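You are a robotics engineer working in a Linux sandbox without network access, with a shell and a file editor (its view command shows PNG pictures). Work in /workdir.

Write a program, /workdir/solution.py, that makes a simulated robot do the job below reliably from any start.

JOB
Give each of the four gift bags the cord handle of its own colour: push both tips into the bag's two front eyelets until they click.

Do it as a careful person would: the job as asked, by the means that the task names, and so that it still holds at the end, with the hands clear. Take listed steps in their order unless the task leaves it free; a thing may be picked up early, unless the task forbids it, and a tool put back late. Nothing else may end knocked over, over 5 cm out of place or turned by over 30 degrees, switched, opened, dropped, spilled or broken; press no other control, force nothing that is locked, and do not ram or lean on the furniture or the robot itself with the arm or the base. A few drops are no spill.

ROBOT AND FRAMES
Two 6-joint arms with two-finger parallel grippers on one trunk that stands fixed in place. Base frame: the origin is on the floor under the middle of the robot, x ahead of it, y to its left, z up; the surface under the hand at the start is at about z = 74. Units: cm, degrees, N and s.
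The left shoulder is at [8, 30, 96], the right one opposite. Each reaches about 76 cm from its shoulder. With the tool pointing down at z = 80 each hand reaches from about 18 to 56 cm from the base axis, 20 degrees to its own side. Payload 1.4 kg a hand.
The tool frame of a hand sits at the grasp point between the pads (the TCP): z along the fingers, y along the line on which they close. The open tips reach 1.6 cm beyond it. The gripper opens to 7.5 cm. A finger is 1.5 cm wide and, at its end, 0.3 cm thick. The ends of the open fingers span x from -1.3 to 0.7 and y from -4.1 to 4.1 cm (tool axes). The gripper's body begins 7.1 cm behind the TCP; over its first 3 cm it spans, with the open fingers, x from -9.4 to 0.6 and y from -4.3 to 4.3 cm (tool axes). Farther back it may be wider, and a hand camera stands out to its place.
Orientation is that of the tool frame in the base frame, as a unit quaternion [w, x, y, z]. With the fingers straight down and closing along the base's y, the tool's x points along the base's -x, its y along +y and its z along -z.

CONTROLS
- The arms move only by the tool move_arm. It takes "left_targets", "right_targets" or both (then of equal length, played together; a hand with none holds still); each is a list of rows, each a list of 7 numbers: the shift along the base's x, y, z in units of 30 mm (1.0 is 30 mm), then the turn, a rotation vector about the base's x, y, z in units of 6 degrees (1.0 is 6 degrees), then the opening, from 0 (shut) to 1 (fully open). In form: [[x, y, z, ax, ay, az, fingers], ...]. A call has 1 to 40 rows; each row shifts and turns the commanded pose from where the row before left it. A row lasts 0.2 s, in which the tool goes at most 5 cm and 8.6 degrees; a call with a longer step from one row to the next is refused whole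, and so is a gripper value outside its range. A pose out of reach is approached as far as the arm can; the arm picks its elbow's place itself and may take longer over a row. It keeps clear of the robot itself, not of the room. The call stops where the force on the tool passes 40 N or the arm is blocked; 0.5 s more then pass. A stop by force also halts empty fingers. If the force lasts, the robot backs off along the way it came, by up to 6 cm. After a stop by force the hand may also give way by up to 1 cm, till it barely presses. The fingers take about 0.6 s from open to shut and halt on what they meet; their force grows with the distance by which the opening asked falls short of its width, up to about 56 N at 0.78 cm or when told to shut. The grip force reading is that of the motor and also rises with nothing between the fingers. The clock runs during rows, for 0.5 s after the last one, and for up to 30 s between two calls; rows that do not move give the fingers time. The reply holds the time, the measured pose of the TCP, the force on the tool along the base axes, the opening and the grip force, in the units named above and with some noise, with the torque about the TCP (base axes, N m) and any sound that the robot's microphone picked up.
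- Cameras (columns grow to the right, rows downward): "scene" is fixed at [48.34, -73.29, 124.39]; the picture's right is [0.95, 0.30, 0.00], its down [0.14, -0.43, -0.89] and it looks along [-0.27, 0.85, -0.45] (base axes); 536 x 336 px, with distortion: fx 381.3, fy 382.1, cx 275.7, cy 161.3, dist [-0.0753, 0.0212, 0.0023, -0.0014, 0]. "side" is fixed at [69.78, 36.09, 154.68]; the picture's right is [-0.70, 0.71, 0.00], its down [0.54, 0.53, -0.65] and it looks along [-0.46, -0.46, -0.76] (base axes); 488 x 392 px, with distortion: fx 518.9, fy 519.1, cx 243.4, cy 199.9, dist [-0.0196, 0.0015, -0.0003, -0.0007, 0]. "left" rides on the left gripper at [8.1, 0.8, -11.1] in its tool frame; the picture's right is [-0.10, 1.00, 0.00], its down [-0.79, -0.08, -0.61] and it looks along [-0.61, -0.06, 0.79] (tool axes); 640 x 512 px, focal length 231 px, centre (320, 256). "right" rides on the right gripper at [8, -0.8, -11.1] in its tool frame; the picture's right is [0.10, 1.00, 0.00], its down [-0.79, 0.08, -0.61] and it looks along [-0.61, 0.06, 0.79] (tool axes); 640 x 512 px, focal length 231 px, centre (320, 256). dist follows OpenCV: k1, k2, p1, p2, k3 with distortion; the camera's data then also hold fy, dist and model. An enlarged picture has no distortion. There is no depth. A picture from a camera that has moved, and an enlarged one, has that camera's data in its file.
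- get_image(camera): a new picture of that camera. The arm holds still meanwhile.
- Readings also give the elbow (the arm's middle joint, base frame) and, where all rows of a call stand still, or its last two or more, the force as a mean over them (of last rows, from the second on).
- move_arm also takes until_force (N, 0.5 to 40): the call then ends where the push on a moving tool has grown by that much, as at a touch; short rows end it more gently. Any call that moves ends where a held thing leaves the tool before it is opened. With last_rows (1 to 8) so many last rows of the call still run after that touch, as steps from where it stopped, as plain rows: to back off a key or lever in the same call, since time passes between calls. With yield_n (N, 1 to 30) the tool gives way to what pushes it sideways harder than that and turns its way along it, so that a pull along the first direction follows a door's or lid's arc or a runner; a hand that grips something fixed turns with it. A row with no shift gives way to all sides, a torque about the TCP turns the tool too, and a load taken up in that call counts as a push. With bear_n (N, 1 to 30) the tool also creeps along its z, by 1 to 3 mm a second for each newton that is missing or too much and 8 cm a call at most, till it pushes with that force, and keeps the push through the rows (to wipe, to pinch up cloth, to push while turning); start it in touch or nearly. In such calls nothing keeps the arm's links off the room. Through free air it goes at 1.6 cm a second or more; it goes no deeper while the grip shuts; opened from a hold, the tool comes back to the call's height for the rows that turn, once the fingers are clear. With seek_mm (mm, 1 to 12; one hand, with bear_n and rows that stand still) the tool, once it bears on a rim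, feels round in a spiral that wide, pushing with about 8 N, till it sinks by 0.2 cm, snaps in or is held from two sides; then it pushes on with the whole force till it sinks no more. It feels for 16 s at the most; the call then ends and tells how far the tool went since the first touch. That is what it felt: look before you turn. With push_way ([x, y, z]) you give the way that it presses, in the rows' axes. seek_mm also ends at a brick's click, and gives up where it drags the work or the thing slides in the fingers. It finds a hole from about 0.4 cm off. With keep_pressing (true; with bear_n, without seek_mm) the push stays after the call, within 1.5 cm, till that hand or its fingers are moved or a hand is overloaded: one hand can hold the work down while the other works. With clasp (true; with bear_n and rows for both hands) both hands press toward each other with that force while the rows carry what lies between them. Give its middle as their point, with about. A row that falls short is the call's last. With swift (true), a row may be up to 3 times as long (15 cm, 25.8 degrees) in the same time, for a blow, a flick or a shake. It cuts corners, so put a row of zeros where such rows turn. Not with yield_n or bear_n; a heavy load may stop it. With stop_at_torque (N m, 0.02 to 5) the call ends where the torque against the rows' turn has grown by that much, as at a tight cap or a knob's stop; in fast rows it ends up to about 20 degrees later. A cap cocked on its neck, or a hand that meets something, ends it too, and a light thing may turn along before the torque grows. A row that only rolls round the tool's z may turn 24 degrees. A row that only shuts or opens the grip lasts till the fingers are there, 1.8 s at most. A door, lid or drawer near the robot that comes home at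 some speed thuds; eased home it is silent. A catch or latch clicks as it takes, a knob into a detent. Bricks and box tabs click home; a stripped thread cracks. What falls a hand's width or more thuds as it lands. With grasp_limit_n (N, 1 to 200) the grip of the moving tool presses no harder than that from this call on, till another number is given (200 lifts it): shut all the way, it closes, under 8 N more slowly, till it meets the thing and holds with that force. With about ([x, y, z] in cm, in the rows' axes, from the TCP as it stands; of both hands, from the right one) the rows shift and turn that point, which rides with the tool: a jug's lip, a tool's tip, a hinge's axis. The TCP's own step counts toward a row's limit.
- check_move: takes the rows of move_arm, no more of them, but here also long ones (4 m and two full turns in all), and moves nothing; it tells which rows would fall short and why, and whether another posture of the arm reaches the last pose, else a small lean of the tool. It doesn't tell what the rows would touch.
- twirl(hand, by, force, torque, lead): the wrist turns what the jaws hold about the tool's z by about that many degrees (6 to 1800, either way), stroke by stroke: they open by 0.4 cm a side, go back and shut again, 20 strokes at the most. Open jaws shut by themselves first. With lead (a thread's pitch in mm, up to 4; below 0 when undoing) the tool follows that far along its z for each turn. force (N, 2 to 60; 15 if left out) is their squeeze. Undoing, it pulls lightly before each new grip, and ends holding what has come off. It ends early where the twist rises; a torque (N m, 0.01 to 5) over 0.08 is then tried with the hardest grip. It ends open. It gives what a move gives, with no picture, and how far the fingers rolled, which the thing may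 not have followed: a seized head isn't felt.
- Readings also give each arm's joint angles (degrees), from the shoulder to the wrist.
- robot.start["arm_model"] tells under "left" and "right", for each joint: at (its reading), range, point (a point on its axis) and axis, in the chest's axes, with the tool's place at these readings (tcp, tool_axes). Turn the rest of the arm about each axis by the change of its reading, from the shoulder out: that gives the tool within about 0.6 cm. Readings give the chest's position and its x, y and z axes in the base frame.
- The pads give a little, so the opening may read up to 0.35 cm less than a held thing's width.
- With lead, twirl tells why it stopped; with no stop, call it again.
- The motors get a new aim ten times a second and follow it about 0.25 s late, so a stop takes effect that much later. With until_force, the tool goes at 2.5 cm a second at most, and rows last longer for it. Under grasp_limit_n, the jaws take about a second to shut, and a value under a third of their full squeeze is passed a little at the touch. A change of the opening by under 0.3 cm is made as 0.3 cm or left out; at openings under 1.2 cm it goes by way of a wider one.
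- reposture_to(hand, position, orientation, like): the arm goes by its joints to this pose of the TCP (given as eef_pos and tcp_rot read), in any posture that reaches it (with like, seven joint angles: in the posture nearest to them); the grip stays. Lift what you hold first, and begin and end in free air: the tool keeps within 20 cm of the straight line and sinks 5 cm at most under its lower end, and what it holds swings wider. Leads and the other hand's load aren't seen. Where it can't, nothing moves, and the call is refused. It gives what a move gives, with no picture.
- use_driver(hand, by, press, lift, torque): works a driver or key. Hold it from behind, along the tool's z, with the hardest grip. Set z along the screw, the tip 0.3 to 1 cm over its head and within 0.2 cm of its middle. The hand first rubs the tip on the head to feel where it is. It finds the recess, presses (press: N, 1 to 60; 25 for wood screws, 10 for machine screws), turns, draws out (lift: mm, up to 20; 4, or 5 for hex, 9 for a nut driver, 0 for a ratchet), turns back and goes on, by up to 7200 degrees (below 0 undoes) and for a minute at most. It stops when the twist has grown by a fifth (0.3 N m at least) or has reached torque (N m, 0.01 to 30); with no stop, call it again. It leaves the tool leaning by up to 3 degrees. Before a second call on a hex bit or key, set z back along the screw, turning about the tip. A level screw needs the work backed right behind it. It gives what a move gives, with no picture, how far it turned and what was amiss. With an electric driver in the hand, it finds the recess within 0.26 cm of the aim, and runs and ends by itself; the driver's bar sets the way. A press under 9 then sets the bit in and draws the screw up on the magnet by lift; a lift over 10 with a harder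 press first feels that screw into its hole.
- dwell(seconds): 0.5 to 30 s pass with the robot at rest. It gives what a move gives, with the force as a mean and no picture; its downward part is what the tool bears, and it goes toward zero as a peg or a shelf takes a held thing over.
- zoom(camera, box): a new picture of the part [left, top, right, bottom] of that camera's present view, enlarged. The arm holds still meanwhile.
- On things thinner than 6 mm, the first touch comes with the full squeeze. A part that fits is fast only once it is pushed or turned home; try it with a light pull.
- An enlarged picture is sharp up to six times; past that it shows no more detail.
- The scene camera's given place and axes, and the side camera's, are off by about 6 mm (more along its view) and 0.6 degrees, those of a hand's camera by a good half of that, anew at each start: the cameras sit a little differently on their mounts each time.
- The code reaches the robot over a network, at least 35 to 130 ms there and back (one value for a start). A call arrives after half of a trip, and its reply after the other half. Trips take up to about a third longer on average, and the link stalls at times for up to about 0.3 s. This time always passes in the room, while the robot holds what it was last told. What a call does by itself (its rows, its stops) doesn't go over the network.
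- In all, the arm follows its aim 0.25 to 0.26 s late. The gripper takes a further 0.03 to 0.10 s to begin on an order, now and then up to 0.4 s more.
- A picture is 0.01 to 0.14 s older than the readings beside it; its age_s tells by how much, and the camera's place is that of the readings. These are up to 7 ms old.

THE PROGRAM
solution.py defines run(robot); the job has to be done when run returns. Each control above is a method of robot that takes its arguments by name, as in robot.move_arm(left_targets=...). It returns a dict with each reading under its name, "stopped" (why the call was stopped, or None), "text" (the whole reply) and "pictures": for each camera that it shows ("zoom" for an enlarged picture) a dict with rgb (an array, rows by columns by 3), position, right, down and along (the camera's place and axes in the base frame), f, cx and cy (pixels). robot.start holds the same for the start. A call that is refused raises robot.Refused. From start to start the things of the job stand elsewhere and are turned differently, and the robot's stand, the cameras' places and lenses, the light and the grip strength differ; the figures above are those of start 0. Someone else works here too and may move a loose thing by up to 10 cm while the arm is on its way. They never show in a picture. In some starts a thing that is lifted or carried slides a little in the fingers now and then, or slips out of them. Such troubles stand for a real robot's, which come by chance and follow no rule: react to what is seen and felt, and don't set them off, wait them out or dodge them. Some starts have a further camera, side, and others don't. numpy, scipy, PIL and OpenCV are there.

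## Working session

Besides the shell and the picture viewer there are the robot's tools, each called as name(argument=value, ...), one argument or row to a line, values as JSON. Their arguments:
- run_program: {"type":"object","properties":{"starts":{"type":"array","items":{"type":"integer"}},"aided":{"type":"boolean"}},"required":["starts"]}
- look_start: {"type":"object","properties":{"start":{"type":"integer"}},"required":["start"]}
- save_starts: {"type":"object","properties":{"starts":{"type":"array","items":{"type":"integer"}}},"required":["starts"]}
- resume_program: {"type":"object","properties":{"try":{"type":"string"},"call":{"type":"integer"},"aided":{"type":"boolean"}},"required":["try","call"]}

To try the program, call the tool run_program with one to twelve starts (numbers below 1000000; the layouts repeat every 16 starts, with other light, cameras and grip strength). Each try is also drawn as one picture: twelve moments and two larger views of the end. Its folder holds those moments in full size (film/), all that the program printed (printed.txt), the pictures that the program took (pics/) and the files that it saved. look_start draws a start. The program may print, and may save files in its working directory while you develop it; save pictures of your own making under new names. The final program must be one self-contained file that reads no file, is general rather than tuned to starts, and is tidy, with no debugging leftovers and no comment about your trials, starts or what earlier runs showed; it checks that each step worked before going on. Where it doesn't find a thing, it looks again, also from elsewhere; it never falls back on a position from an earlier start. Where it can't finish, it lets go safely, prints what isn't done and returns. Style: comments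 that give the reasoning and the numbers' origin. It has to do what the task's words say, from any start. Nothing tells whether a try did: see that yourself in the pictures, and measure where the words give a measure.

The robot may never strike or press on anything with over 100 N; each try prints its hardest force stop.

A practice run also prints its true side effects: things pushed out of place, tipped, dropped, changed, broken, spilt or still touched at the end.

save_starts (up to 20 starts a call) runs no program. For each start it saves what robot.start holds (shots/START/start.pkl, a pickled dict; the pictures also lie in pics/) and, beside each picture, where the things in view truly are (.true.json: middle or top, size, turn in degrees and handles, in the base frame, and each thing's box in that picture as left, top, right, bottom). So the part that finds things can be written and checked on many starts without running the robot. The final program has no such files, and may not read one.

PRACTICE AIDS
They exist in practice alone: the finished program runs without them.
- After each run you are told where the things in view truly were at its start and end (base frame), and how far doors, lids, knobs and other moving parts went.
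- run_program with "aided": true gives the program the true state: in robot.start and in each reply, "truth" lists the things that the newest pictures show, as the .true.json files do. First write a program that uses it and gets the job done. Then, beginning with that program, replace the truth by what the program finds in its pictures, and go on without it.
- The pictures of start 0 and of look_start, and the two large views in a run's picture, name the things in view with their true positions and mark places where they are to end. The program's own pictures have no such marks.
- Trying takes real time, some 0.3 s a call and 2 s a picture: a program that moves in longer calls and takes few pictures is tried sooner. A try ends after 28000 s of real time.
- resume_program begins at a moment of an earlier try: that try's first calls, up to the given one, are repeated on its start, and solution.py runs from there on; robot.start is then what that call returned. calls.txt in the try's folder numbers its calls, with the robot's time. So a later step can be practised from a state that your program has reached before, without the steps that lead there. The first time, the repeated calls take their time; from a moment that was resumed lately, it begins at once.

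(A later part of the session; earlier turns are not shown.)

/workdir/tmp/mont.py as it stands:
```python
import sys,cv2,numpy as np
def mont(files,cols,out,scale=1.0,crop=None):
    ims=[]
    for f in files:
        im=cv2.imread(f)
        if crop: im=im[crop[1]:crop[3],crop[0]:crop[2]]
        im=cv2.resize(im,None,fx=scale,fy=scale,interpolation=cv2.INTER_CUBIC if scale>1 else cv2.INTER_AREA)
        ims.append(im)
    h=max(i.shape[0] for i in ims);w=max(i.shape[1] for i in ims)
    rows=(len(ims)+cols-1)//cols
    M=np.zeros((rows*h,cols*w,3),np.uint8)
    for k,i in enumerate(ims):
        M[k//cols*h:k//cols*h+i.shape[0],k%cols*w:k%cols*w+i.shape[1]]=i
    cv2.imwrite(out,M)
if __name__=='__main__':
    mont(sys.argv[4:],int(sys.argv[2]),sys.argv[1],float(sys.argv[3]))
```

```bash
cd /workdir && cmp solution.py tmp/final_045.py && echo same && wc -l solution.py && python3 -m py_compile solution.py && grep -n "NOTE\|DEV\|open(" solution.py | head
```

```text
same
1235 solution.py
```

run_program(
  starts=[917542,857390,580173,57891,681353,255640,946695,633204],
)

```text
start 917542: the program ran to its end; ended at 511 s after 327 calls; force stops 0; side effects: none; picture: runs/046_start917542/film.png
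truly, at the start (base frame, cm): red cord handle middle [31.4, 2.2, 74.3]; red handle tip middle [38.0, 4.1, 74.6], turned -95.0 degrees; red handle tip middle [37.6, -0.9, 74.6], turned -95.0 degrees; yellow cord handle middle [24.9, 23.2, 73.6]; yellow handle tip middle [30.6, 26.6, 74.6], turned -82.0 degrees; yellow handle tip middle [31.3, 21.7, 74.6], turned -82.0 degrees; blue cord handle middle [27.9, -16.3, 74.3]; blue handle tip middle [33.1, -11.8, 74.6], turned -71.0 degrees; blue handle tip middle [34.8, -16.5, 74.6], turned -71.0 degrees; green cord handle middle [36.0, 13.8, 74.3]; green handle tip middle [42.9, 13.5, 74.6], turned -114.0 degrees; green handle tip middle [40.9, 8.9, 74.6], turned -114.0 degrees; feed plate middle [47.5, 41.5, 75.3], turned 0.0 degrees; bridge middle [39.5, 49.2, 74.6], turned -90.0 degrees; bridge middle [39.5, 54.8, 74.6], turned -90.0 degrees; side cheek middle [55.0, 50.0, 78.1], turned -90.0 degrees
truly, at the end (base frame, cm): red cord handle middle [42.9, 25.0, 81.2]; red handle tip middle [46.3, 22.4, 85.3], turned 90.0 degrees; red handle tip middle [46.3, 27.4, 85.3], turned -90.0 degrees; yellow cord handle middle [43.0, 12.0, 81.2]; yellow handle tip middle [46.3, 14.8, 85.3], turned 87.0 degrees; yellow handle tip middle [46.3, 9.8, 85.3], turned -90.0 degrees; blue cord handle middle [42.9, -0.7, 81.2]; blue handle tip middle [46.3, 2.2, 85.3], turned 86.0 degrees; blue handle tip middle [46.2, -2.8, 85.3], turned -89.0 degrees; green cord handle middle [43.0, -13.1, 81.2]; green handle tip middle [46.3, -10.4, 85.3], turned -86.0 degrees; green handle tip middle [46.3, -15.4, 85.3], turned -90.0 degrees; bridge middle [39.5, 49.2, 74.6], turned -90.0 degrees; feed plate middle [47.5, 41.5, 75.3],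 turned 0.0 degrees; bridge middle [39.5, 54.8, 74.6], turned -90.0 degrees; bearing block middle [37.3, 61.8, 75.3], turned -90.0 degrees
All four handles are fitted.

start 857390: the program ran to its end; ended at 564 s after 345 calls; force stops 0; side effects: none; picture: runs/046_start857390/film.png
truly, at the start (base frame, cm): red cord handle middle [34.1, -7.0, 74.3]; red handle tip middle [40.3, -4.0, 74.6], turned -85.0 degrees; red handle tip middle [40.8, -8.9, 74.6], turned -85.0 degrees; yellow cord handle middle [33.1, 22.0, 74.3]; yellow handle tip middle [40.0, 22.8, 74.6], turned -104.0 degrees; yellow handle tip middle [38.8, 18.0, 74.6], turned -104.0 degrees; blue cord handle middle [41.3, -14.3, 74.3]; blue handle tip middle [48.2, -14.4, 74.6], turned -112.0 degrees; blue handle tip middle [46.4, -19.1, 74.6], turned -112.0 degrees; green cord handle middle [38.0, 14.0, 74.3]; green handle tip middle [44.6, 12.0, 74.6], turned -128.0 degrees; green handle tip middle [41.5, 8.0, 74.6], turned -128.0 degrees; feed plate middle [52.5, 36.5, 75.3], turned 0.0 degrees; bridge middle [44.5, 44.2, 74.6], turned -90.0 degrees
truly, at the end (base frame, cm): red cord handle middle [47.9, 19.8, 81.3]; red handle tip middle [51.3, 17.4, 85.3], turned -90.0 degrees; red handle tip middle [51.3, 22.4, 85.3], turned 90.0 degrees; yellow cord handle middle [48.0, 7.6, 81.4]; yellow handle tip middle [51.3, 9.8, 85.3], turned -90.0 degrees; yellow handle tip middle [51.3, 4.8, 85.4], turned 94.0 degrees; blue cord handle middle [48.0, -5.6, 81.2]; blue handle tip middle [51.3, -2.8, 85.3], turned 91.0 degrees; blue handle tip middle [51.3, -7.8, 85.3], turned -91.0 degrees; green cord handle middle [48.0, -18.1, 81.2]; green handle tip middle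 [51.3, -15.4, 85.3], turned -92.0 degrees; green handle tip middle [51.3, -20.4, 85.3], turned -90.0 degrees; bridge middle [44.5, 44.2, 74.6], turned -90.0 degrees; bridge middle [44.5, 49.8, 74.6], turned -90.0 degrees; feed plate middle [52.5, 36.5, 75.3], turned 0.0 degrees; side cheek middle [60.0, 45.0, 78.1], turned -90.0 degrees
All four handles are fitted.

start 580173: the program ran to its end; ended at 464 s after 304 calls; force stops 0; side effects: none; picture: runs/046_start580173/film.png
truly, at the start (base frame, cm): red cord handle middle [37.0, -2.6, 74.3]; red handle tip middle [42.8, 1.1, 74.6], turned -79.0 degrees; red handle tip middle [43.8, -3.8, 74.6], turned -79.0 degrees; yellow cord handle middle [32.3, 10.8, 74.3]; yellow handle tip middle [38.7, 13.4, 74.6], turned -89.0 degrees; yellow handle tip middle [38.8, 8.4, 74.6], turned -89.0 degrees; blue cord handle middle [37.7, -19.8, 74.3]; blue handle tip middle [44.6, -20.3, 74.6], turned -116.0 degrees; blue handle tip middle [42.5, -24.8, 74.6], turned -116.0 degrees; green cord handle middle [39.8, 4.8, 74.3]; green handle tip middle [44.5, 9.8, 74.6], turned -65.0 degrees; green handle tip middle [46.7, 5.3, 74.6], turned -65.0 degrees
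truly, at the end (base frame, cm): red cord handle middle [47.9, 19.8, 81.3]; red handle tip middle [51.3, 17.4, 85.3], turned -90.0 degrees; red handle tip middle [51.3, 22.4, 85.3], turned 90.0 degrees; yellow cord handle middle [48.0, 7.0, 81.2]; yellow handle tip middle [51.3, 9.8, 85.3], turned 90.0 degrees; yellow handle tip middle [51.3, 4.8, 85.3], turned -90.0 degrees; blue cord handle middle [47.9, -5.2, 81.2]; blue handle tip middle [51.3, -7.8, 85.3], turned 90.0 degrees; blue handle tip middle [51.3, -2.8, 85.3], turned -90.0 degrees; green cord handle middle [48.0, -18.2, 81.1]; green handle tip middle [51.3, -15.4, 85.3], turned 90.0 degrees; green handle tip middle [51.3, -20.4, 85.3], turned -90.0 degrees; bridge middle [44.5, 44.2, 74.6], turned -90.0 degrees; bridge middle [44.5, 49.8, 74.6], turned -90.0 degrees; bearing block middle [42.3, 56.8, 75.3], turned -90.0 degrees; feed plate middle [52.5, 36.5, 75.3], turned 0.0 degrees
All four handles are fitted.

start 57891: the program ran to its end; ended at 518 s after 317 calls; force stops 0; side effects: none; picture: runs/046_start57891/film.png
truly, at the start (base frame, cm): red cord handle middle [36.6, -6.1, 74.3]; red handle tip middle [43.5, -7.0, 74.6], turned -118.0 degrees; red handle tip middle [41.1, -11.4, 74.6], turned -118.0 degrees; yellow cord handle middle [31.1, 19.0, 74.1]; yellow handle tip middle [37.5, 21.6, 74.6], turned -90.0 degrees; yellow handle tip middle [37.5, 16.6, 74.6], turned -90.0 degrees; blue cord handle middle [34.0, -17.3, 74.3]; blue handle tip middle [40.5, -15.0, 74.6], turned -91.0 degrees; blue handle tip middle [40.4, -20.0, 74.6], turned -91.0 degrees; green cord handle middle [38.9, 4.3, 74.3]; green handle tip middle [44.2, 8.7, 74.6], turned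 -72.0 degrees; green handle tip middle [45.8, 3.9, 74.6], turned -72.0 degrees; feed plate middle [52.5, 36.5, 75.3], turned 0.0 degrees; bridge middle [44.5, 44.2, 74.6], turned -90.0 degrees
truly, at the end (base frame, cm): red cord handle middle [47.9, 20.0, 81.2]; red handle tip middle [51.3, 17.4, 85.3], turned 90.0 degrees; red handle tip middle [51.3, 22.4, 85.3], turned -90.0 degrees; yellow cord handle middle [48.0, 7.6, 81.2]; yellow handle tip middle [51.3, 9.8, 85.3], turned -90.0 degrees; yellow handle tip middle [51.3, 4.8, 85.3], turned 93.0 degrees; blue cord handle middle [47.9, -5.5, 81.2]; blue handle tip middle [51.3, -7.8, 85.3], turned -90.0 degrees; blue handle tip middle [51.3, -2.8, 85.3], turned 90.0 degrees; green cord handle middle [48.0, -17.8, 81.2]; green handle tip middle [51.3, -20.4, 85.3], turned 90.0 degrees; green handle tip middle [51.3, -15.4, 85.3], turned -90.0 degrees; bridge middle [44.5, 44.2, 74.6], turned -90.0 degrees; feed plate middle [52.5, 36.5, 75.3], turned 0.0 degrees; side cheek middle [60.0, 45.0, 78.1], turned -90.0 degrees
All four handles are fitted.

start 681353: the program ran to its end; ended at 509 s after 318 calls; force stops 0; side effects: none; picture: runs/046_start681353/film.png
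truly, at the start (base frame, cm): red cord handle middle [38.3, -10.3, 74.3]; red handle tip middle [43.4, -5.6, 74.6], turned -69.0 degrees; red handle tip middle [45.2, -10.3, 74.6], turned -69.0 degrees; yellow cord handle middle [29.9, 19.2, 73.6]; yellow handle tip middle [36.3, 21.0, 74.6], turned -95.0 degrees; yellow handle tip middle [35.9, 16.2, 74.6], turned -95.0 degrees; blue cord handle middle [29.3, -14.2, 73.0]; blue handle tip middle [33.4, -10.4, 74.6], turned -80.0 degrees; blue handle tip middle [36.5, -15.5, 74.6], turned -84.0 degrees; green cord handle middle [37.6, 11.6, 74.3]; green handle tip middle [44.5, 12.0, 74.6], turned -108.0 degrees; green handle tip middle [42.9, 7.2, 74.6], turned -108.0 degrees; bearing block middle [42.3, 56.8, 75.3], turned -90.0 degrees; bridge middle [44.5, 49.8, 74.6], turned -90.0 degrees; bridge middle [44.5, 44.2, 74.6], turned -90.0 degrees; feed plate middle [52.5, 36.5, 75.3], turned 0.0 degrees
truly, at the end (base frame, cm): red cord handle middle [47.9, 19.8, 81.3]; red handle tip middle [51.3, 17.4, 85.3], turned -90.0 degrees; red handle tip middle [51.3, 22.4, 85.3], turned 90.0 degrees; yellow cord handle middle [47.8, 7.2, 81.3]; yellow handle tip middle [51.3, 4.8, 85.3], turned -90.0 degrees; yellow handle tip middle [51.2, 9.8, 85.3], turned 89.0 degrees; blue cord handle middle [48.0, -5.6, 81.2]; blue handle tip middle [51.3, -2.8, 85.3], turned 87.0 degrees; blue handle tip middle [51.3, -7.8, 85.3], turned -90.0 degrees; green cord handle middle [48.0, -17.7, 81.2]; green handle tip middle [51.3, -20.4, 85.3], turned 90.0 degrees; green handle tip middle [51.3, -15.4, 85.3], turned -90.0 degrees; bridge middle [44.5, 44.2, 74.6], turned -90.0 degrees; bridge middle [44.5, 49.8, 74.6],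 turned -90.0 degrees; bearing block middle [42.3, 56.8, 75.3], turned -90.0 degrees; feed plate middle [52.5, 36.5, 75.3], turned 0.0 degrees
All four handles are fitted.

start 255640: the program ran to its end; ended at 499 s after 314 calls; force stops 0; side effects: none; picture: runs/046_start255640/film.png
truly, at the start (base frame, cm): red cord handle middle [40.4, -2.0, 74.3]; red handle tip middle [47.1, -0.4, 74.6], turned -98.0 degrees; red handle tip middle [46.4, -5.4, 74.6], turned -98.0 degrees; yellow cord handle middle [39.0, 22.1, 74.3]; yellow handle tip middle [45.9, 22.7, 74.6], turned -106.0 degrees; yellow handle tip middle [44.5, 17.9, 74.6], turned -106.0 degrees; blue cord handle middle [33.1, -14.1, 74.3]; blue handle tip middle [39.0, -10.4, 74.6], turned -79.0 degrees; blue handle tip middle [39.9, -15.3, 74.6], turned -79.0 degrees; green cord handle middle [35.7, 6.3, 74.3]; green handle tip middle [41.4, 10.2, 74.6], turned -77.0 degrees; green handle tip middle [42.6, 5.4, 74.6], turned -77.0 degrees; feed plate middle [52.5, 36.5, 75.3], turned 0.0 degrees; bridge middle [44.5, 44.2, 74.6], turned -90.0 degrees; bridge middle [44.5, 49.8, 74.6], turned -90.0 degrees
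truly, at the end (base frame, cm): red cord handle middle [48.1, 20.1, 81.3]; red handle tip middle [51.3, 22.4, 85.3], turned -90.0 degrees; red handle tip middle [51.3, 17.4, 85.3], turned 92.0 degrees; yellow cord handle middle [48.0, 7.7, 81.1]; yellow handle tip middle [51.3, 9.8, 85.3], turned -90.0 degrees; yellow handle tip middle [51.3, 4.8, 85.2], turned 75.0 degrees; blue cord handle middle [48.0, -5.6, 81.2]; blue handle tip middle [51.3, -2.8, 85.3], turned 90.0 degrees; blue handle tip middle [51.3, -7.8, 85.3], turned -91.0 degrees; green cord handle middle [48.0, -17.8, 81.2]; green handle tip middle [51.3, -20.4, 85.3], turned 91.0 degrees; green handle tip middle [51.3, -15.4, 85.3], turned -90.0 degrees; bridge middle [44.5, 44.2, 74.6], turned -90.0 degrees; bridge middle [44.5, 49.8, 74.6], turned -90.0 degrees; bearing block middle [42.3, 56.8, 75.3], turned -90.0 degrees; feed plate middle [52.5, 36.5, 75.3], turned 0.0 degrees
All four handles are fitted.

start 946695: the program ran to its end; ended at 510 s after 327 calls; force stops 0; side effects: none; picture: runs/046_start946695/film.png
truly, at the start (base frame, cm): red cord handle middle [35.8, -14.0, 74.3]; red handle tip middle [41.4, -9.9, 74.6], turned -75.0 degrees; red handle tip middle [42.7, -14.7, 74.6], turned -75.0 degrees; yellow cord handle middle [32.9, 17.9, 74.3]; yellow handle tip middle [39.6, 16.1, 74.6], turned -126.0 degrees; yellow handle tip middle [36.6, 12.1, 74.6], turned -126.0 degrees; blue cord handle middle [31.0, -24.3, 74.3]; blue handle tip middle [36.7, -20.3, 74.6], turned -76.0 degrees; blue handle tip middle [37.8, -25.2, 74.6], turned -76.0 degrees; green cord handle middle [33.9, 2.5, 74.3]; green handle tip middle [40.8, 2.2, 74.6],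 turned -114.0 degrees; green handle tip middle [38.7, -2.4, 74.6], turned -114.0 degrees; feed plate middle [47.5, 31.5, 75.3], turned 0.0 degrees; bridge middle [39.5, 39.2, 74.6], turned -90.0 degrees
truly, at the end (base frame, cm): red cord handle middle [43.0, 15.1, 81.1]; red handle tip middle [46.2, 17.4, 85.2], turned -90.0 degrees; red handle tip middle [46.3, 12.4, 85.3], turned 110.0 degrees; yellow cord handle middle [42.9, 2.5, 81.3]; yellow handle tip middle [46.3, -0.2, 85.3], turned 89.0 degrees; yellow handle tip middle [46.3, 4.8, 85.3], turned -90.0 degrees; blue cord handle middle [42.9, -10.5, 81.3]; blue handle tip middle [46.3, -12.8, 85.3], turned -90.0 degrees; blue handle tip middle [46.3, -7.8, 85.4], turned 92.0 degrees; green cord handle middle [43.1, -22.6, 81.1]; green handle tip middle [46.3, -20.4, 85.3], turned -90.0 degrees; green handle tip middle [46.3, -25.4, 85.3], turned 90.0 degrees; bridge middle [39.5, 39.2, 74.6], turned -90.0 degrees; bridge middle [39.5, 44.8, 74.6], turned -90.0 degrees; bearing block middle [37.3, 51.8, 75.3], turned -90.0 degrees; feed plate middle [47.5, 31.5, 75.3], turned 0.0 degrees
All four handles are fitted.

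start 633204: the program ran to its end; ended at 622 s after 380 calls; force stops 0; side effects: none; picture: runs/046_start633204/film.png
truly, at the start (base frame, cm): red cord handle middle [32.4, -3.3, 74.3]; red handle tip middle [38.0, 0.8, 74.6], turned -74.0 degrees; red handle tip middle [39.3, -4.0, 74.6], turned -74.0 degrees; yellow cord handle middle [41.1, 24.5, 74.3]; yellow handle tip middle [47.9, 23.3, 74.6], turned -120.0 degrees; yellow handle tip middle [45.4, 19.0, 74.6], turned -120.0 degrees; blue cord handle middle [35.9, -18.4, 74.3]; blue handle tip middle [42.8, -17.9, 74.6], turned -107.0 degrees; blue handle tip middle [41.3, -22.7, 74.6], turned -107.0 degrees; green cord handle middle [41.5, 2.2, 74.3]; green handle tip middle [46.3, 2.4, 74.6], turned -80.0 degrees; green handle tip middle [47.2, -2.5, 74.6], turned -80.0 degrees; feed plate middle [52.5, 36.5, 75.3], turned 0.0 degrees; bridge middle [44.5, 44.2, 74.6], turned -90.0 degrees
truly, at the end (base frame, cm): red cord handle middle [47.9, 20.0, 81.2]; red handle tip middle [51.3, 17.4, 85.3], turned 90.0 degrees; red handle tip middle [51.3, 22.4, 85.3], turned -90.0 degrees; yellow cord handle middle [48.0, 7.1, 81.1]; yellow handle tip middle [51.3, 9.8, 85.3], turned 88.0 degrees; yellow handle tip middle [51.3, 4.8, 85.3], turned -90.0 degrees; blue cord handle middle [48.0, -5.5, 81.2]; blue handle tip middle [51.2, -2.8, 85.3], turned -40.0 degrees; blue handle tip middle [51.3, -7.8, 85.3], turned -91.0 degrees; green cord handle middle [48.9, -16.8, 81.4]; green handle tip middle [51.3, -15.4, 85.3], turned -90.0 degrees; green handle tip middle [51.3, -20.4, 85.3], turned -90.0 degrees; bridge middle [44.5, 44.2, 74.6], turned -90.0 degrees; bridge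 middle [44.5, 49.8, 74.6], turned -90.0 degrees; feed plate middle [52.5, 36.5, 75.3], turned 0.0 degrees; bearing block middle [42.3, 56.8, 75.3], turned -90.0 degrees
All four handles are fitted.
```

View /workdir/runs/046_start633204/film.png

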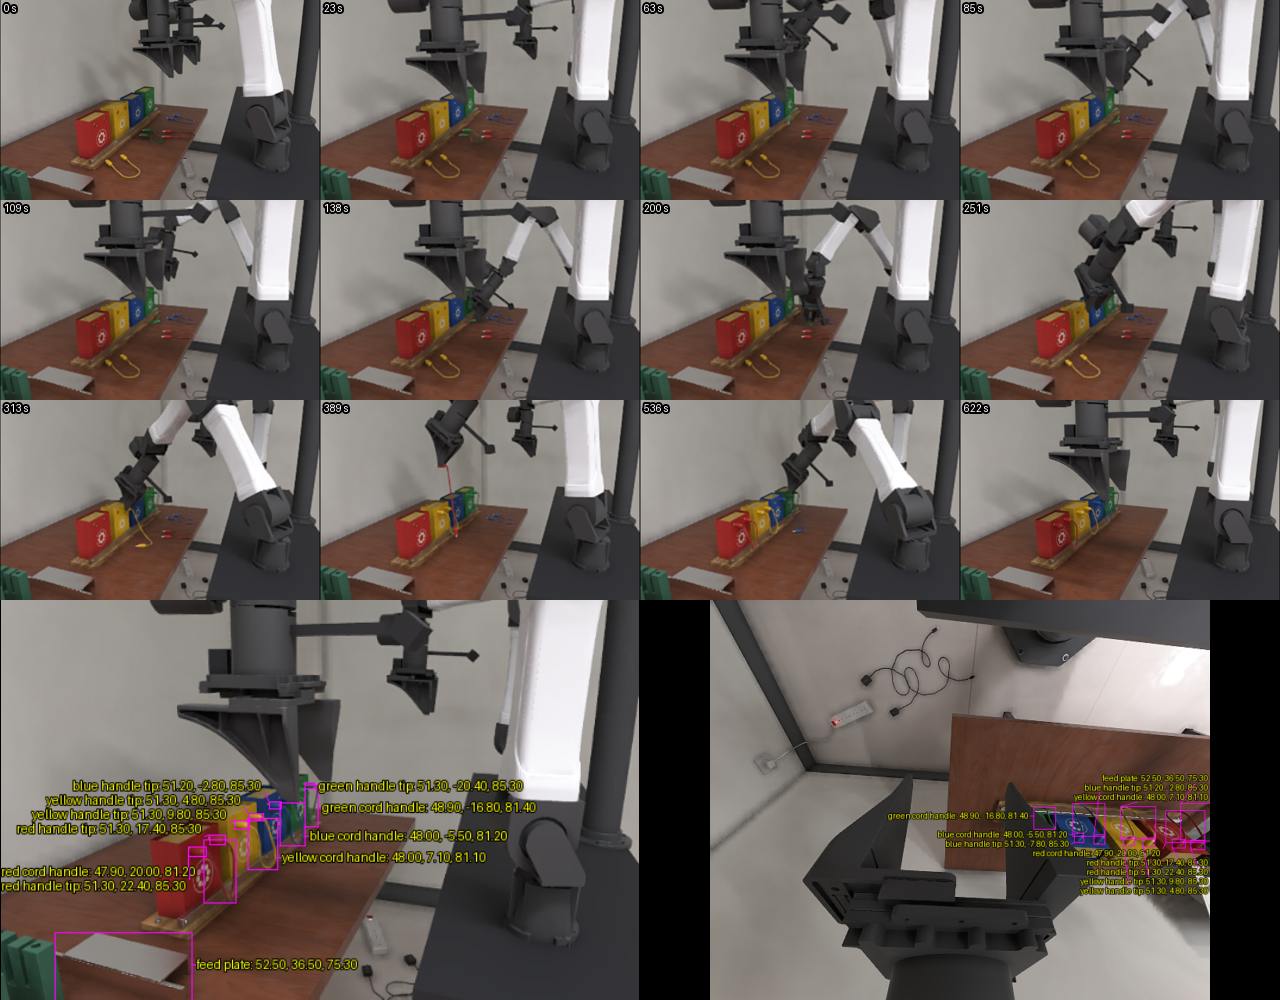

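```bash
cd /workdir && for d in runs/046_*; do echo "== $d"; cat $d/printed.txt; ls $d | tr '\n' ' '; echo; grep -ci "click\|snap" $d/calls.txt; done; head -5 runs/046_start633204/calls.txt; cat tmp/nv.sh tmp/tr.sh
```

```text
== runs/046_start255640
All four handles are fitted.
calls.txt film film.png pics printed.txt solution.py 
0
== runs/046_start57891
All four handles are fitted.
calls.txt film film.png pics printed.txt solution.py 
0
== runs/046_start580173
All four handles are fitted.
calls.txt film film.png pics printed.txt solution.py 
0
== runs/046_start633204
All four handles are fitted.
calls.txt film film.png pics printed.txt solution.py 
0
== runs/046_start681353
All four handles are fitted.
calls.txt film film.png pics printed.txt solution.py 
0
== runs/046_start857390
All four handles are fitted.
calls.txt film film.png pics printed.txt solution.py 
0
== runs/046_start917542
All four handles are fitted.
calls.txt film film.png pics printed.txt solution.py 
0
== runs/046_start946695
All four handles are fitted.
calls.txt film film.png pics printed.txt solution.py 
0
1 3.0 s move_arm
2 6.3 s move_arm
3 6.4 s zoom
4 8.5 s move_arm
5 8.7 s get_image
#!/bin/bash
# usage: nv.sh run from to [all]
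f=/workdir/runs/$1/notes.txt
if [ -n "$4" ]; then awk -v a=$2 -v b=$3 '$1>=a && $1<=b' $f | grep -v " marks " | sed 's/  */ /g; s/\[ /\[/g' | cut -c1-190
else awk -v a=$2 -v b=$3 '$1>=a && $1<=b' $f | grep -v -E " (marks|move|servo|mount|shut) " | grep -v -E "snap (push|contact|standoff|hang|released)" | sed 's/  */ /g; s/\[ /\[/g' | cut -c1-200; fi
#!/bin/bash
# usage: tr.sh PATTERN [lines before]
for f in /workdir/runs/$1/notes.txt; do
  if grep -q trouble $f; then echo "== $(basename $(dirname $f))"; grep -v -E " (marks|urgency) " $f | grep -B${2:-3} --no-group-separator "snap trouble" | sed 's/  */ /g; s/\[ /\[/g; s/(the readings are from.*//; s/approached as far as the arm can//' | cut -c1-${3:-170}; fi
done
```

```bash
cd /workdir && cat tmp/pics.py; ls runs/046_start633204/pics | wc -l; python3 - <<'E'
import re
for d in ['046_start633204','046_start857390','046_start580173']:
    L=[l.split() for l in open(f'runs/{d}/calls.txt')]
    print(d)
    print(' '.join(f"{l[0]}:{l[3][0]}" for l in L))
E
```

```text
import glob,os,sys; sys.path.insert(0,'/workdir/tmp')
from mont import mont
d='/workdir/runs/'+sys.argv[1]
L=[l.split() for l in open(d+'/calls.txt') if 'move_arm' not in l]
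P=[p for p in sorted(glob.glob(d+'/pics/*.png')) if not os.path.basename(p).startswith('000')]
M={int(l[0]):p for l,p in zip(L,P)}
print(' '.join(M[min(M,key=lambda k:abs(k-int(n)))] for n in sys.argv[2:]))
256
046_start633204
1:m 2:m 3:z 4:m 5:g 6:m 7:g 8:m 9:g 10:z 11:z 12:z 13:z 14:z 15:z 16:m 17:m 18:z 19:m 20:g 21:m 22:g 23:m 24:g 25:z 26:z 27:z 28:z 29:z 30:z 31:m 32:m 33:g 34:z 35:m 36:m 37:m 38:m 39:m 40:m 41:m 42:m 43:m 44:m 45:m 46:m 47:m 48:z 49:m 50:g 51:m 52:m 53:g 54:m 55:m 56:m 57:g 58:m 59:m 60:m 61:m 62:m 63:m 64:m 65:g 66:z 67:z 68:z 69:z 70:z 71:m 72:g 73:z 74:z 75:z 76:z 77:z 78:m 79:g 80:z 81:z 82:z 83:z 84:m 85:g 86:z 87:z 88:z 89:z 90:z 91:z 92:m 93:g 94:m 95:m 96:m 97:m 98:m 99:m 100:m 101:m 102:m 103:g 104:z 105:z 106:z 107:z 108:z 109:m 110:g 111:z 112:m 113:m 114:m 115:m 116:m 117:m 118:m 119:m 120:m 121:m 122:m 123:m 124:g 125:z 126:z 127:z 128:z 129:z 130:m 131:g 132:z 133:m 134:m 135:m 136:m 137:m 138:m 139:m 140:m 141:m 142:z 143:m 144:g 145:m 146:m 147:g 148:m 149:m 150:m 151:g 152:m 153:m 154:m 155:m 156:m 157:m 158:m 159:m 160:m 161:m 162:g 163:z 164:m 165:m 166:m 167:m 168:m 169:m 170:m 171:m 172:m 173:m 174:m 175:m 176:z 177:m 178:g 179:m 180:m 181:g 182:m 183:m 184:m 185:m 186:m 187:m 188:g 189:m 190:m 191:m 192:m 193:m 194:m 195:m 196:m 197:m 198:m 199:g 200:z 201:z 202:z 203:m 204:g 205:z 206:m 207:m 208:m 209:m 210:m 211:m 212:m 213:m 214:z 215:m 216:g 217:m 218:m 219:g 220:m 221:m 222:m 223:g 224:m 225:m 226:m 227:m 228:m 229:m 230:m 231:g 232:z 233:m 234:m 235:m 236:m 237:m 238:m 239:m 240:m 241:m 242:m 243:m 244:m 245:z 246:m 247:g 248:m 249:m 250:g 251:m 252:m 253:m 254:g 255:m 256:m 257:m 258:m 259:m 260:m 261:g 262:z 263:m 264:g 265:z 266:m 267:m 268:m 269:m 270:m 271:m 272:m 273:m 274:z 275:m 276:g 277:m 278:m 279:g 280:m 281:m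 282:m 283:g 284:m 285:m 286:m 287:m 288:m 289:m 290:m 291:g 292:z 293:m 294:m 295:m 296:m 297:m 298:m 299:m 300:m 301:m 302:m 303:m 304:m 305:m 306:z 307:m 308:g 309:m 310:m 311:g 312:m 313:m 314:m 315:m 316:g 317:m 318:m 319:m 320:m 321:m 322:m 323:m 324:m 325:m 326:m 327:g 328:z 329:m 330:g 331:z 332:m 333:m 334:m 335:m 336:m 337:m 338:m 339:m 340:z 341:m 342:g 343:m 344:m 345:g 346:m 347:m 348:m 349:m 350:m 351:m 352:m 353:m 354:g 355:m 356:m 357:m 358:g 359:m 360:m 361:m 362:m 363:m 364:m 365:m 366:m 367:m 368:g 369:z 370:m 371:g 372:z 373:m 374:g 375:z 376:m 377:m 378:g 379:z 380:m
046_start857390
1:m 2:m 3:z 4:m 5:g 6:m 7:g 8:m 9:g 10:z 11:z 12:z 13:z 14:z 15:z 16:m 17:m 18:z 19:m 20:g 21:m 22:g 23:m 24:g 25:z 26:z 27:z 28:z 29:z 30:z 31:m 32:m 33:m 34:g 35:z 36:m 37:m 38:m 39:m 40:m 41:m 42:m 43:m 44:m 45:m 46:m 47:m 48:m 49:z 50:m 51:g 52:m 53:m 54:g 55:m 56:m 57:m 58:m 59:m 60:m 61:m 62:m 63:g 64:m 65:m 66:m 67:g 68:m 69:m 70:m 71:m 72:m 73:m 74:m 75:m 76:g 77:z 78:z 79:z 80:z 81:z 82:z 83:z 84:m 85:g 86:z 87:m 88:m 89:m 90:m 91:m 92:m 93:m 94:m 95:z 96:m 97:g 98:m 99:m 100:g 101:m 102:m 103:m 104:m 105:m 106:m 107:g 108:m 109:m 110:m 111:m 112:m 113:m 114:m 115:m 116:m 117:m 118:g 119:z 120:m 121:m 122:m 123:m 124:m 125:m 126:m 127:m 128:m 129:m 130:m 131:m 132:z 133:m 134:g 135:m 136:m 137:g 138:m 139:m 140:m 141:g 142:m 143:m 144:m 145:m 146:m 147:m 148:g 149:z 150:z 151:z 152:m 153:g 154:z 155:m 156:m 157:m 158:m 159:m 160:m 161:m 162:m 163:m 164:z 165:m 166:g 167:m 168:m 169:g 170:m 171:m 172:m 173:g 174:m 175:m 176:m 177:m 178:m 179:m 180:m 181:g 182:z 183:m 184:m 185:m 186:m 187:m 188:m 189:m 190:m 191:m 192:m 193:m 194:m 195:m 196:z 197:m 198:g 199:m 200:m 201:g 202:m 203:m 204:m 205:g 206:m 207:m 208:m 209:m 210:m 211:m 212:m 213:m 214:g 215:z 216:z 217:z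 218:m 219:g 220:z 221:m 222:m 223:m 224:m 225:m 226:m 227:m 228:m 229:z 230:m 231:g 232:m 233:m 234:g 235:m 236:m 237:m 238:m 239:g 240:m 241:m 242:m 243:m 244:m 245:m 246:m 247:m 248:m 249:m 250:m 251:g 252:z 253:m 254:m 255:m 256:m 257:m 258:m 259:m 260:m 261:m 262:m 263:m 264:m 265:g 266:z 267:z 268:m 269:m 270:m 271:g 272:z 273:m 274:m 275:m 276:m 277:m 278:m 279:m 280:m 281:m 282:m 283:m 284:m 285:z 286:m 287:g 288:m 289:m 290:g 291:m 292:m 293:m 294:g 295:m 296:m 297:m 298:m 299:m 300:m 301:g 302:z 303:m 304:g 305:z 306:m 307:m 308:m 309:m 310:m 311:m 312:m 313:m 314:m 315:m 316:z 317:m 318:g 319:m 320:m 321:g 322:m 323:m 324:m 325:m 326:g 327:m 328:m 329:m 330:m 331:m 332:m 333:g 334:z 335:m 336:g 337:z 338:m 339:g 340:z 341:m 342:m 343:g 344:z 345:m
046_start580173
1:m 2:m 3:z 4:m 5:g 6:m 7:g 8:m 9:g 10:z 11:z 12:z 13:z 14:z 15:z 16:m 17:m 18:z 19:m 20:g 21:m 22:g 23:m 24:g 25:z 26:z 27:z 28:z 29:z 30:z 31:z 32:z 33:m 34:m 35:g 36:z 37:m 38:m 39:m 40:m 41:m 42:m 43:m 44:m 45:m 46:m 47:m 48:m 49:z 50:m 51:g 52:m 53:m 54:g 55:m 56:m 57:m 58:m 59:g 60:m 61:m 62:m 63:m 64:m 65:m 66:g 67:z 68:z 69:z 70:z 71:z 72:z 73:z 74:m 75:g 76:z 77:m 78:m 79:m 80:m 81:m 82:m 83:m 84:m 85:z 86:m 87:g 88:m 89:m 90:g 91:m 92:m 93:m 94:g 95:m 96:m 97:m 98:m 99:m 100:m 101:m 102:m 103:g 104:z 105:m 106:m 107:m 108:m 109:m 110:m 111:m 112:m 113:m 114:m 115:m 116:m 117:z 118:m 119:g 120:m 121:m 122:g 123:m 124:m 125:m 126:g 127:m 128:m 129:m 130:m 131:m 132:m 133:g 134:z 135:z 136:z 137:z 138:z 139:m 140:g 141:z 142:m 143:m 144:m 145:m 146:m 147:m 148:m 149:m 150:z 151:m 152:g 153:m 154:m 155:g 156:m 157:m 158:m 159:g 160:m 161:m 162:m 163:m 164:m 165:m 166:m 167:m 168:g 169:z 170:m 171:m 172:m 173:m 174:m 175:m 176:m 177:m 178:m 179:m 180:m 181:m 182:z 183:m 184:g 185:m 186:m 187:g 188:m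 189:m 190:m 191:g 192:m 193:m 194:m 195:m 196:m 197:m 198:g 199:z 200:z 201:z 202:m 203:g 204:z 205:m 206:m 207:m 208:m 209:m 210:m 211:m 212:m 213:m 214:z 215:m 216:g 217:m 218:m 219:g 220:m 221:m 222:m 223:g 224:m 225:m 226:m 227:m 228:m 229:m 230:m 231:m 232:g 233:z 234:m 235:m 236:m 237:m 238:m 239:m 240:m 241:m 242:m 243:m 244:m 245:m 246:m 247:z 248:m 249:g 250:m 251:m 252:g 253:m 254:m 255:m 256:g 257:m 258:m 259:m 260:m 261:m 262:m 263:g 264:z 265:m 266:g 267:z 268:m 269:m 270:m 271:m 272:m 273:m 274:m 275:m 276:z 277:m 278:g 279:m 280:m 281:g 282:m 283:m 284:m 285:g 286:m 287:m 288:m 289:m 290:m 291:m 292:g 293:z 294:m 295:g 296:z 297:m 298:g 299:z 300:m 301:m 302:g 303:z 304:m
```

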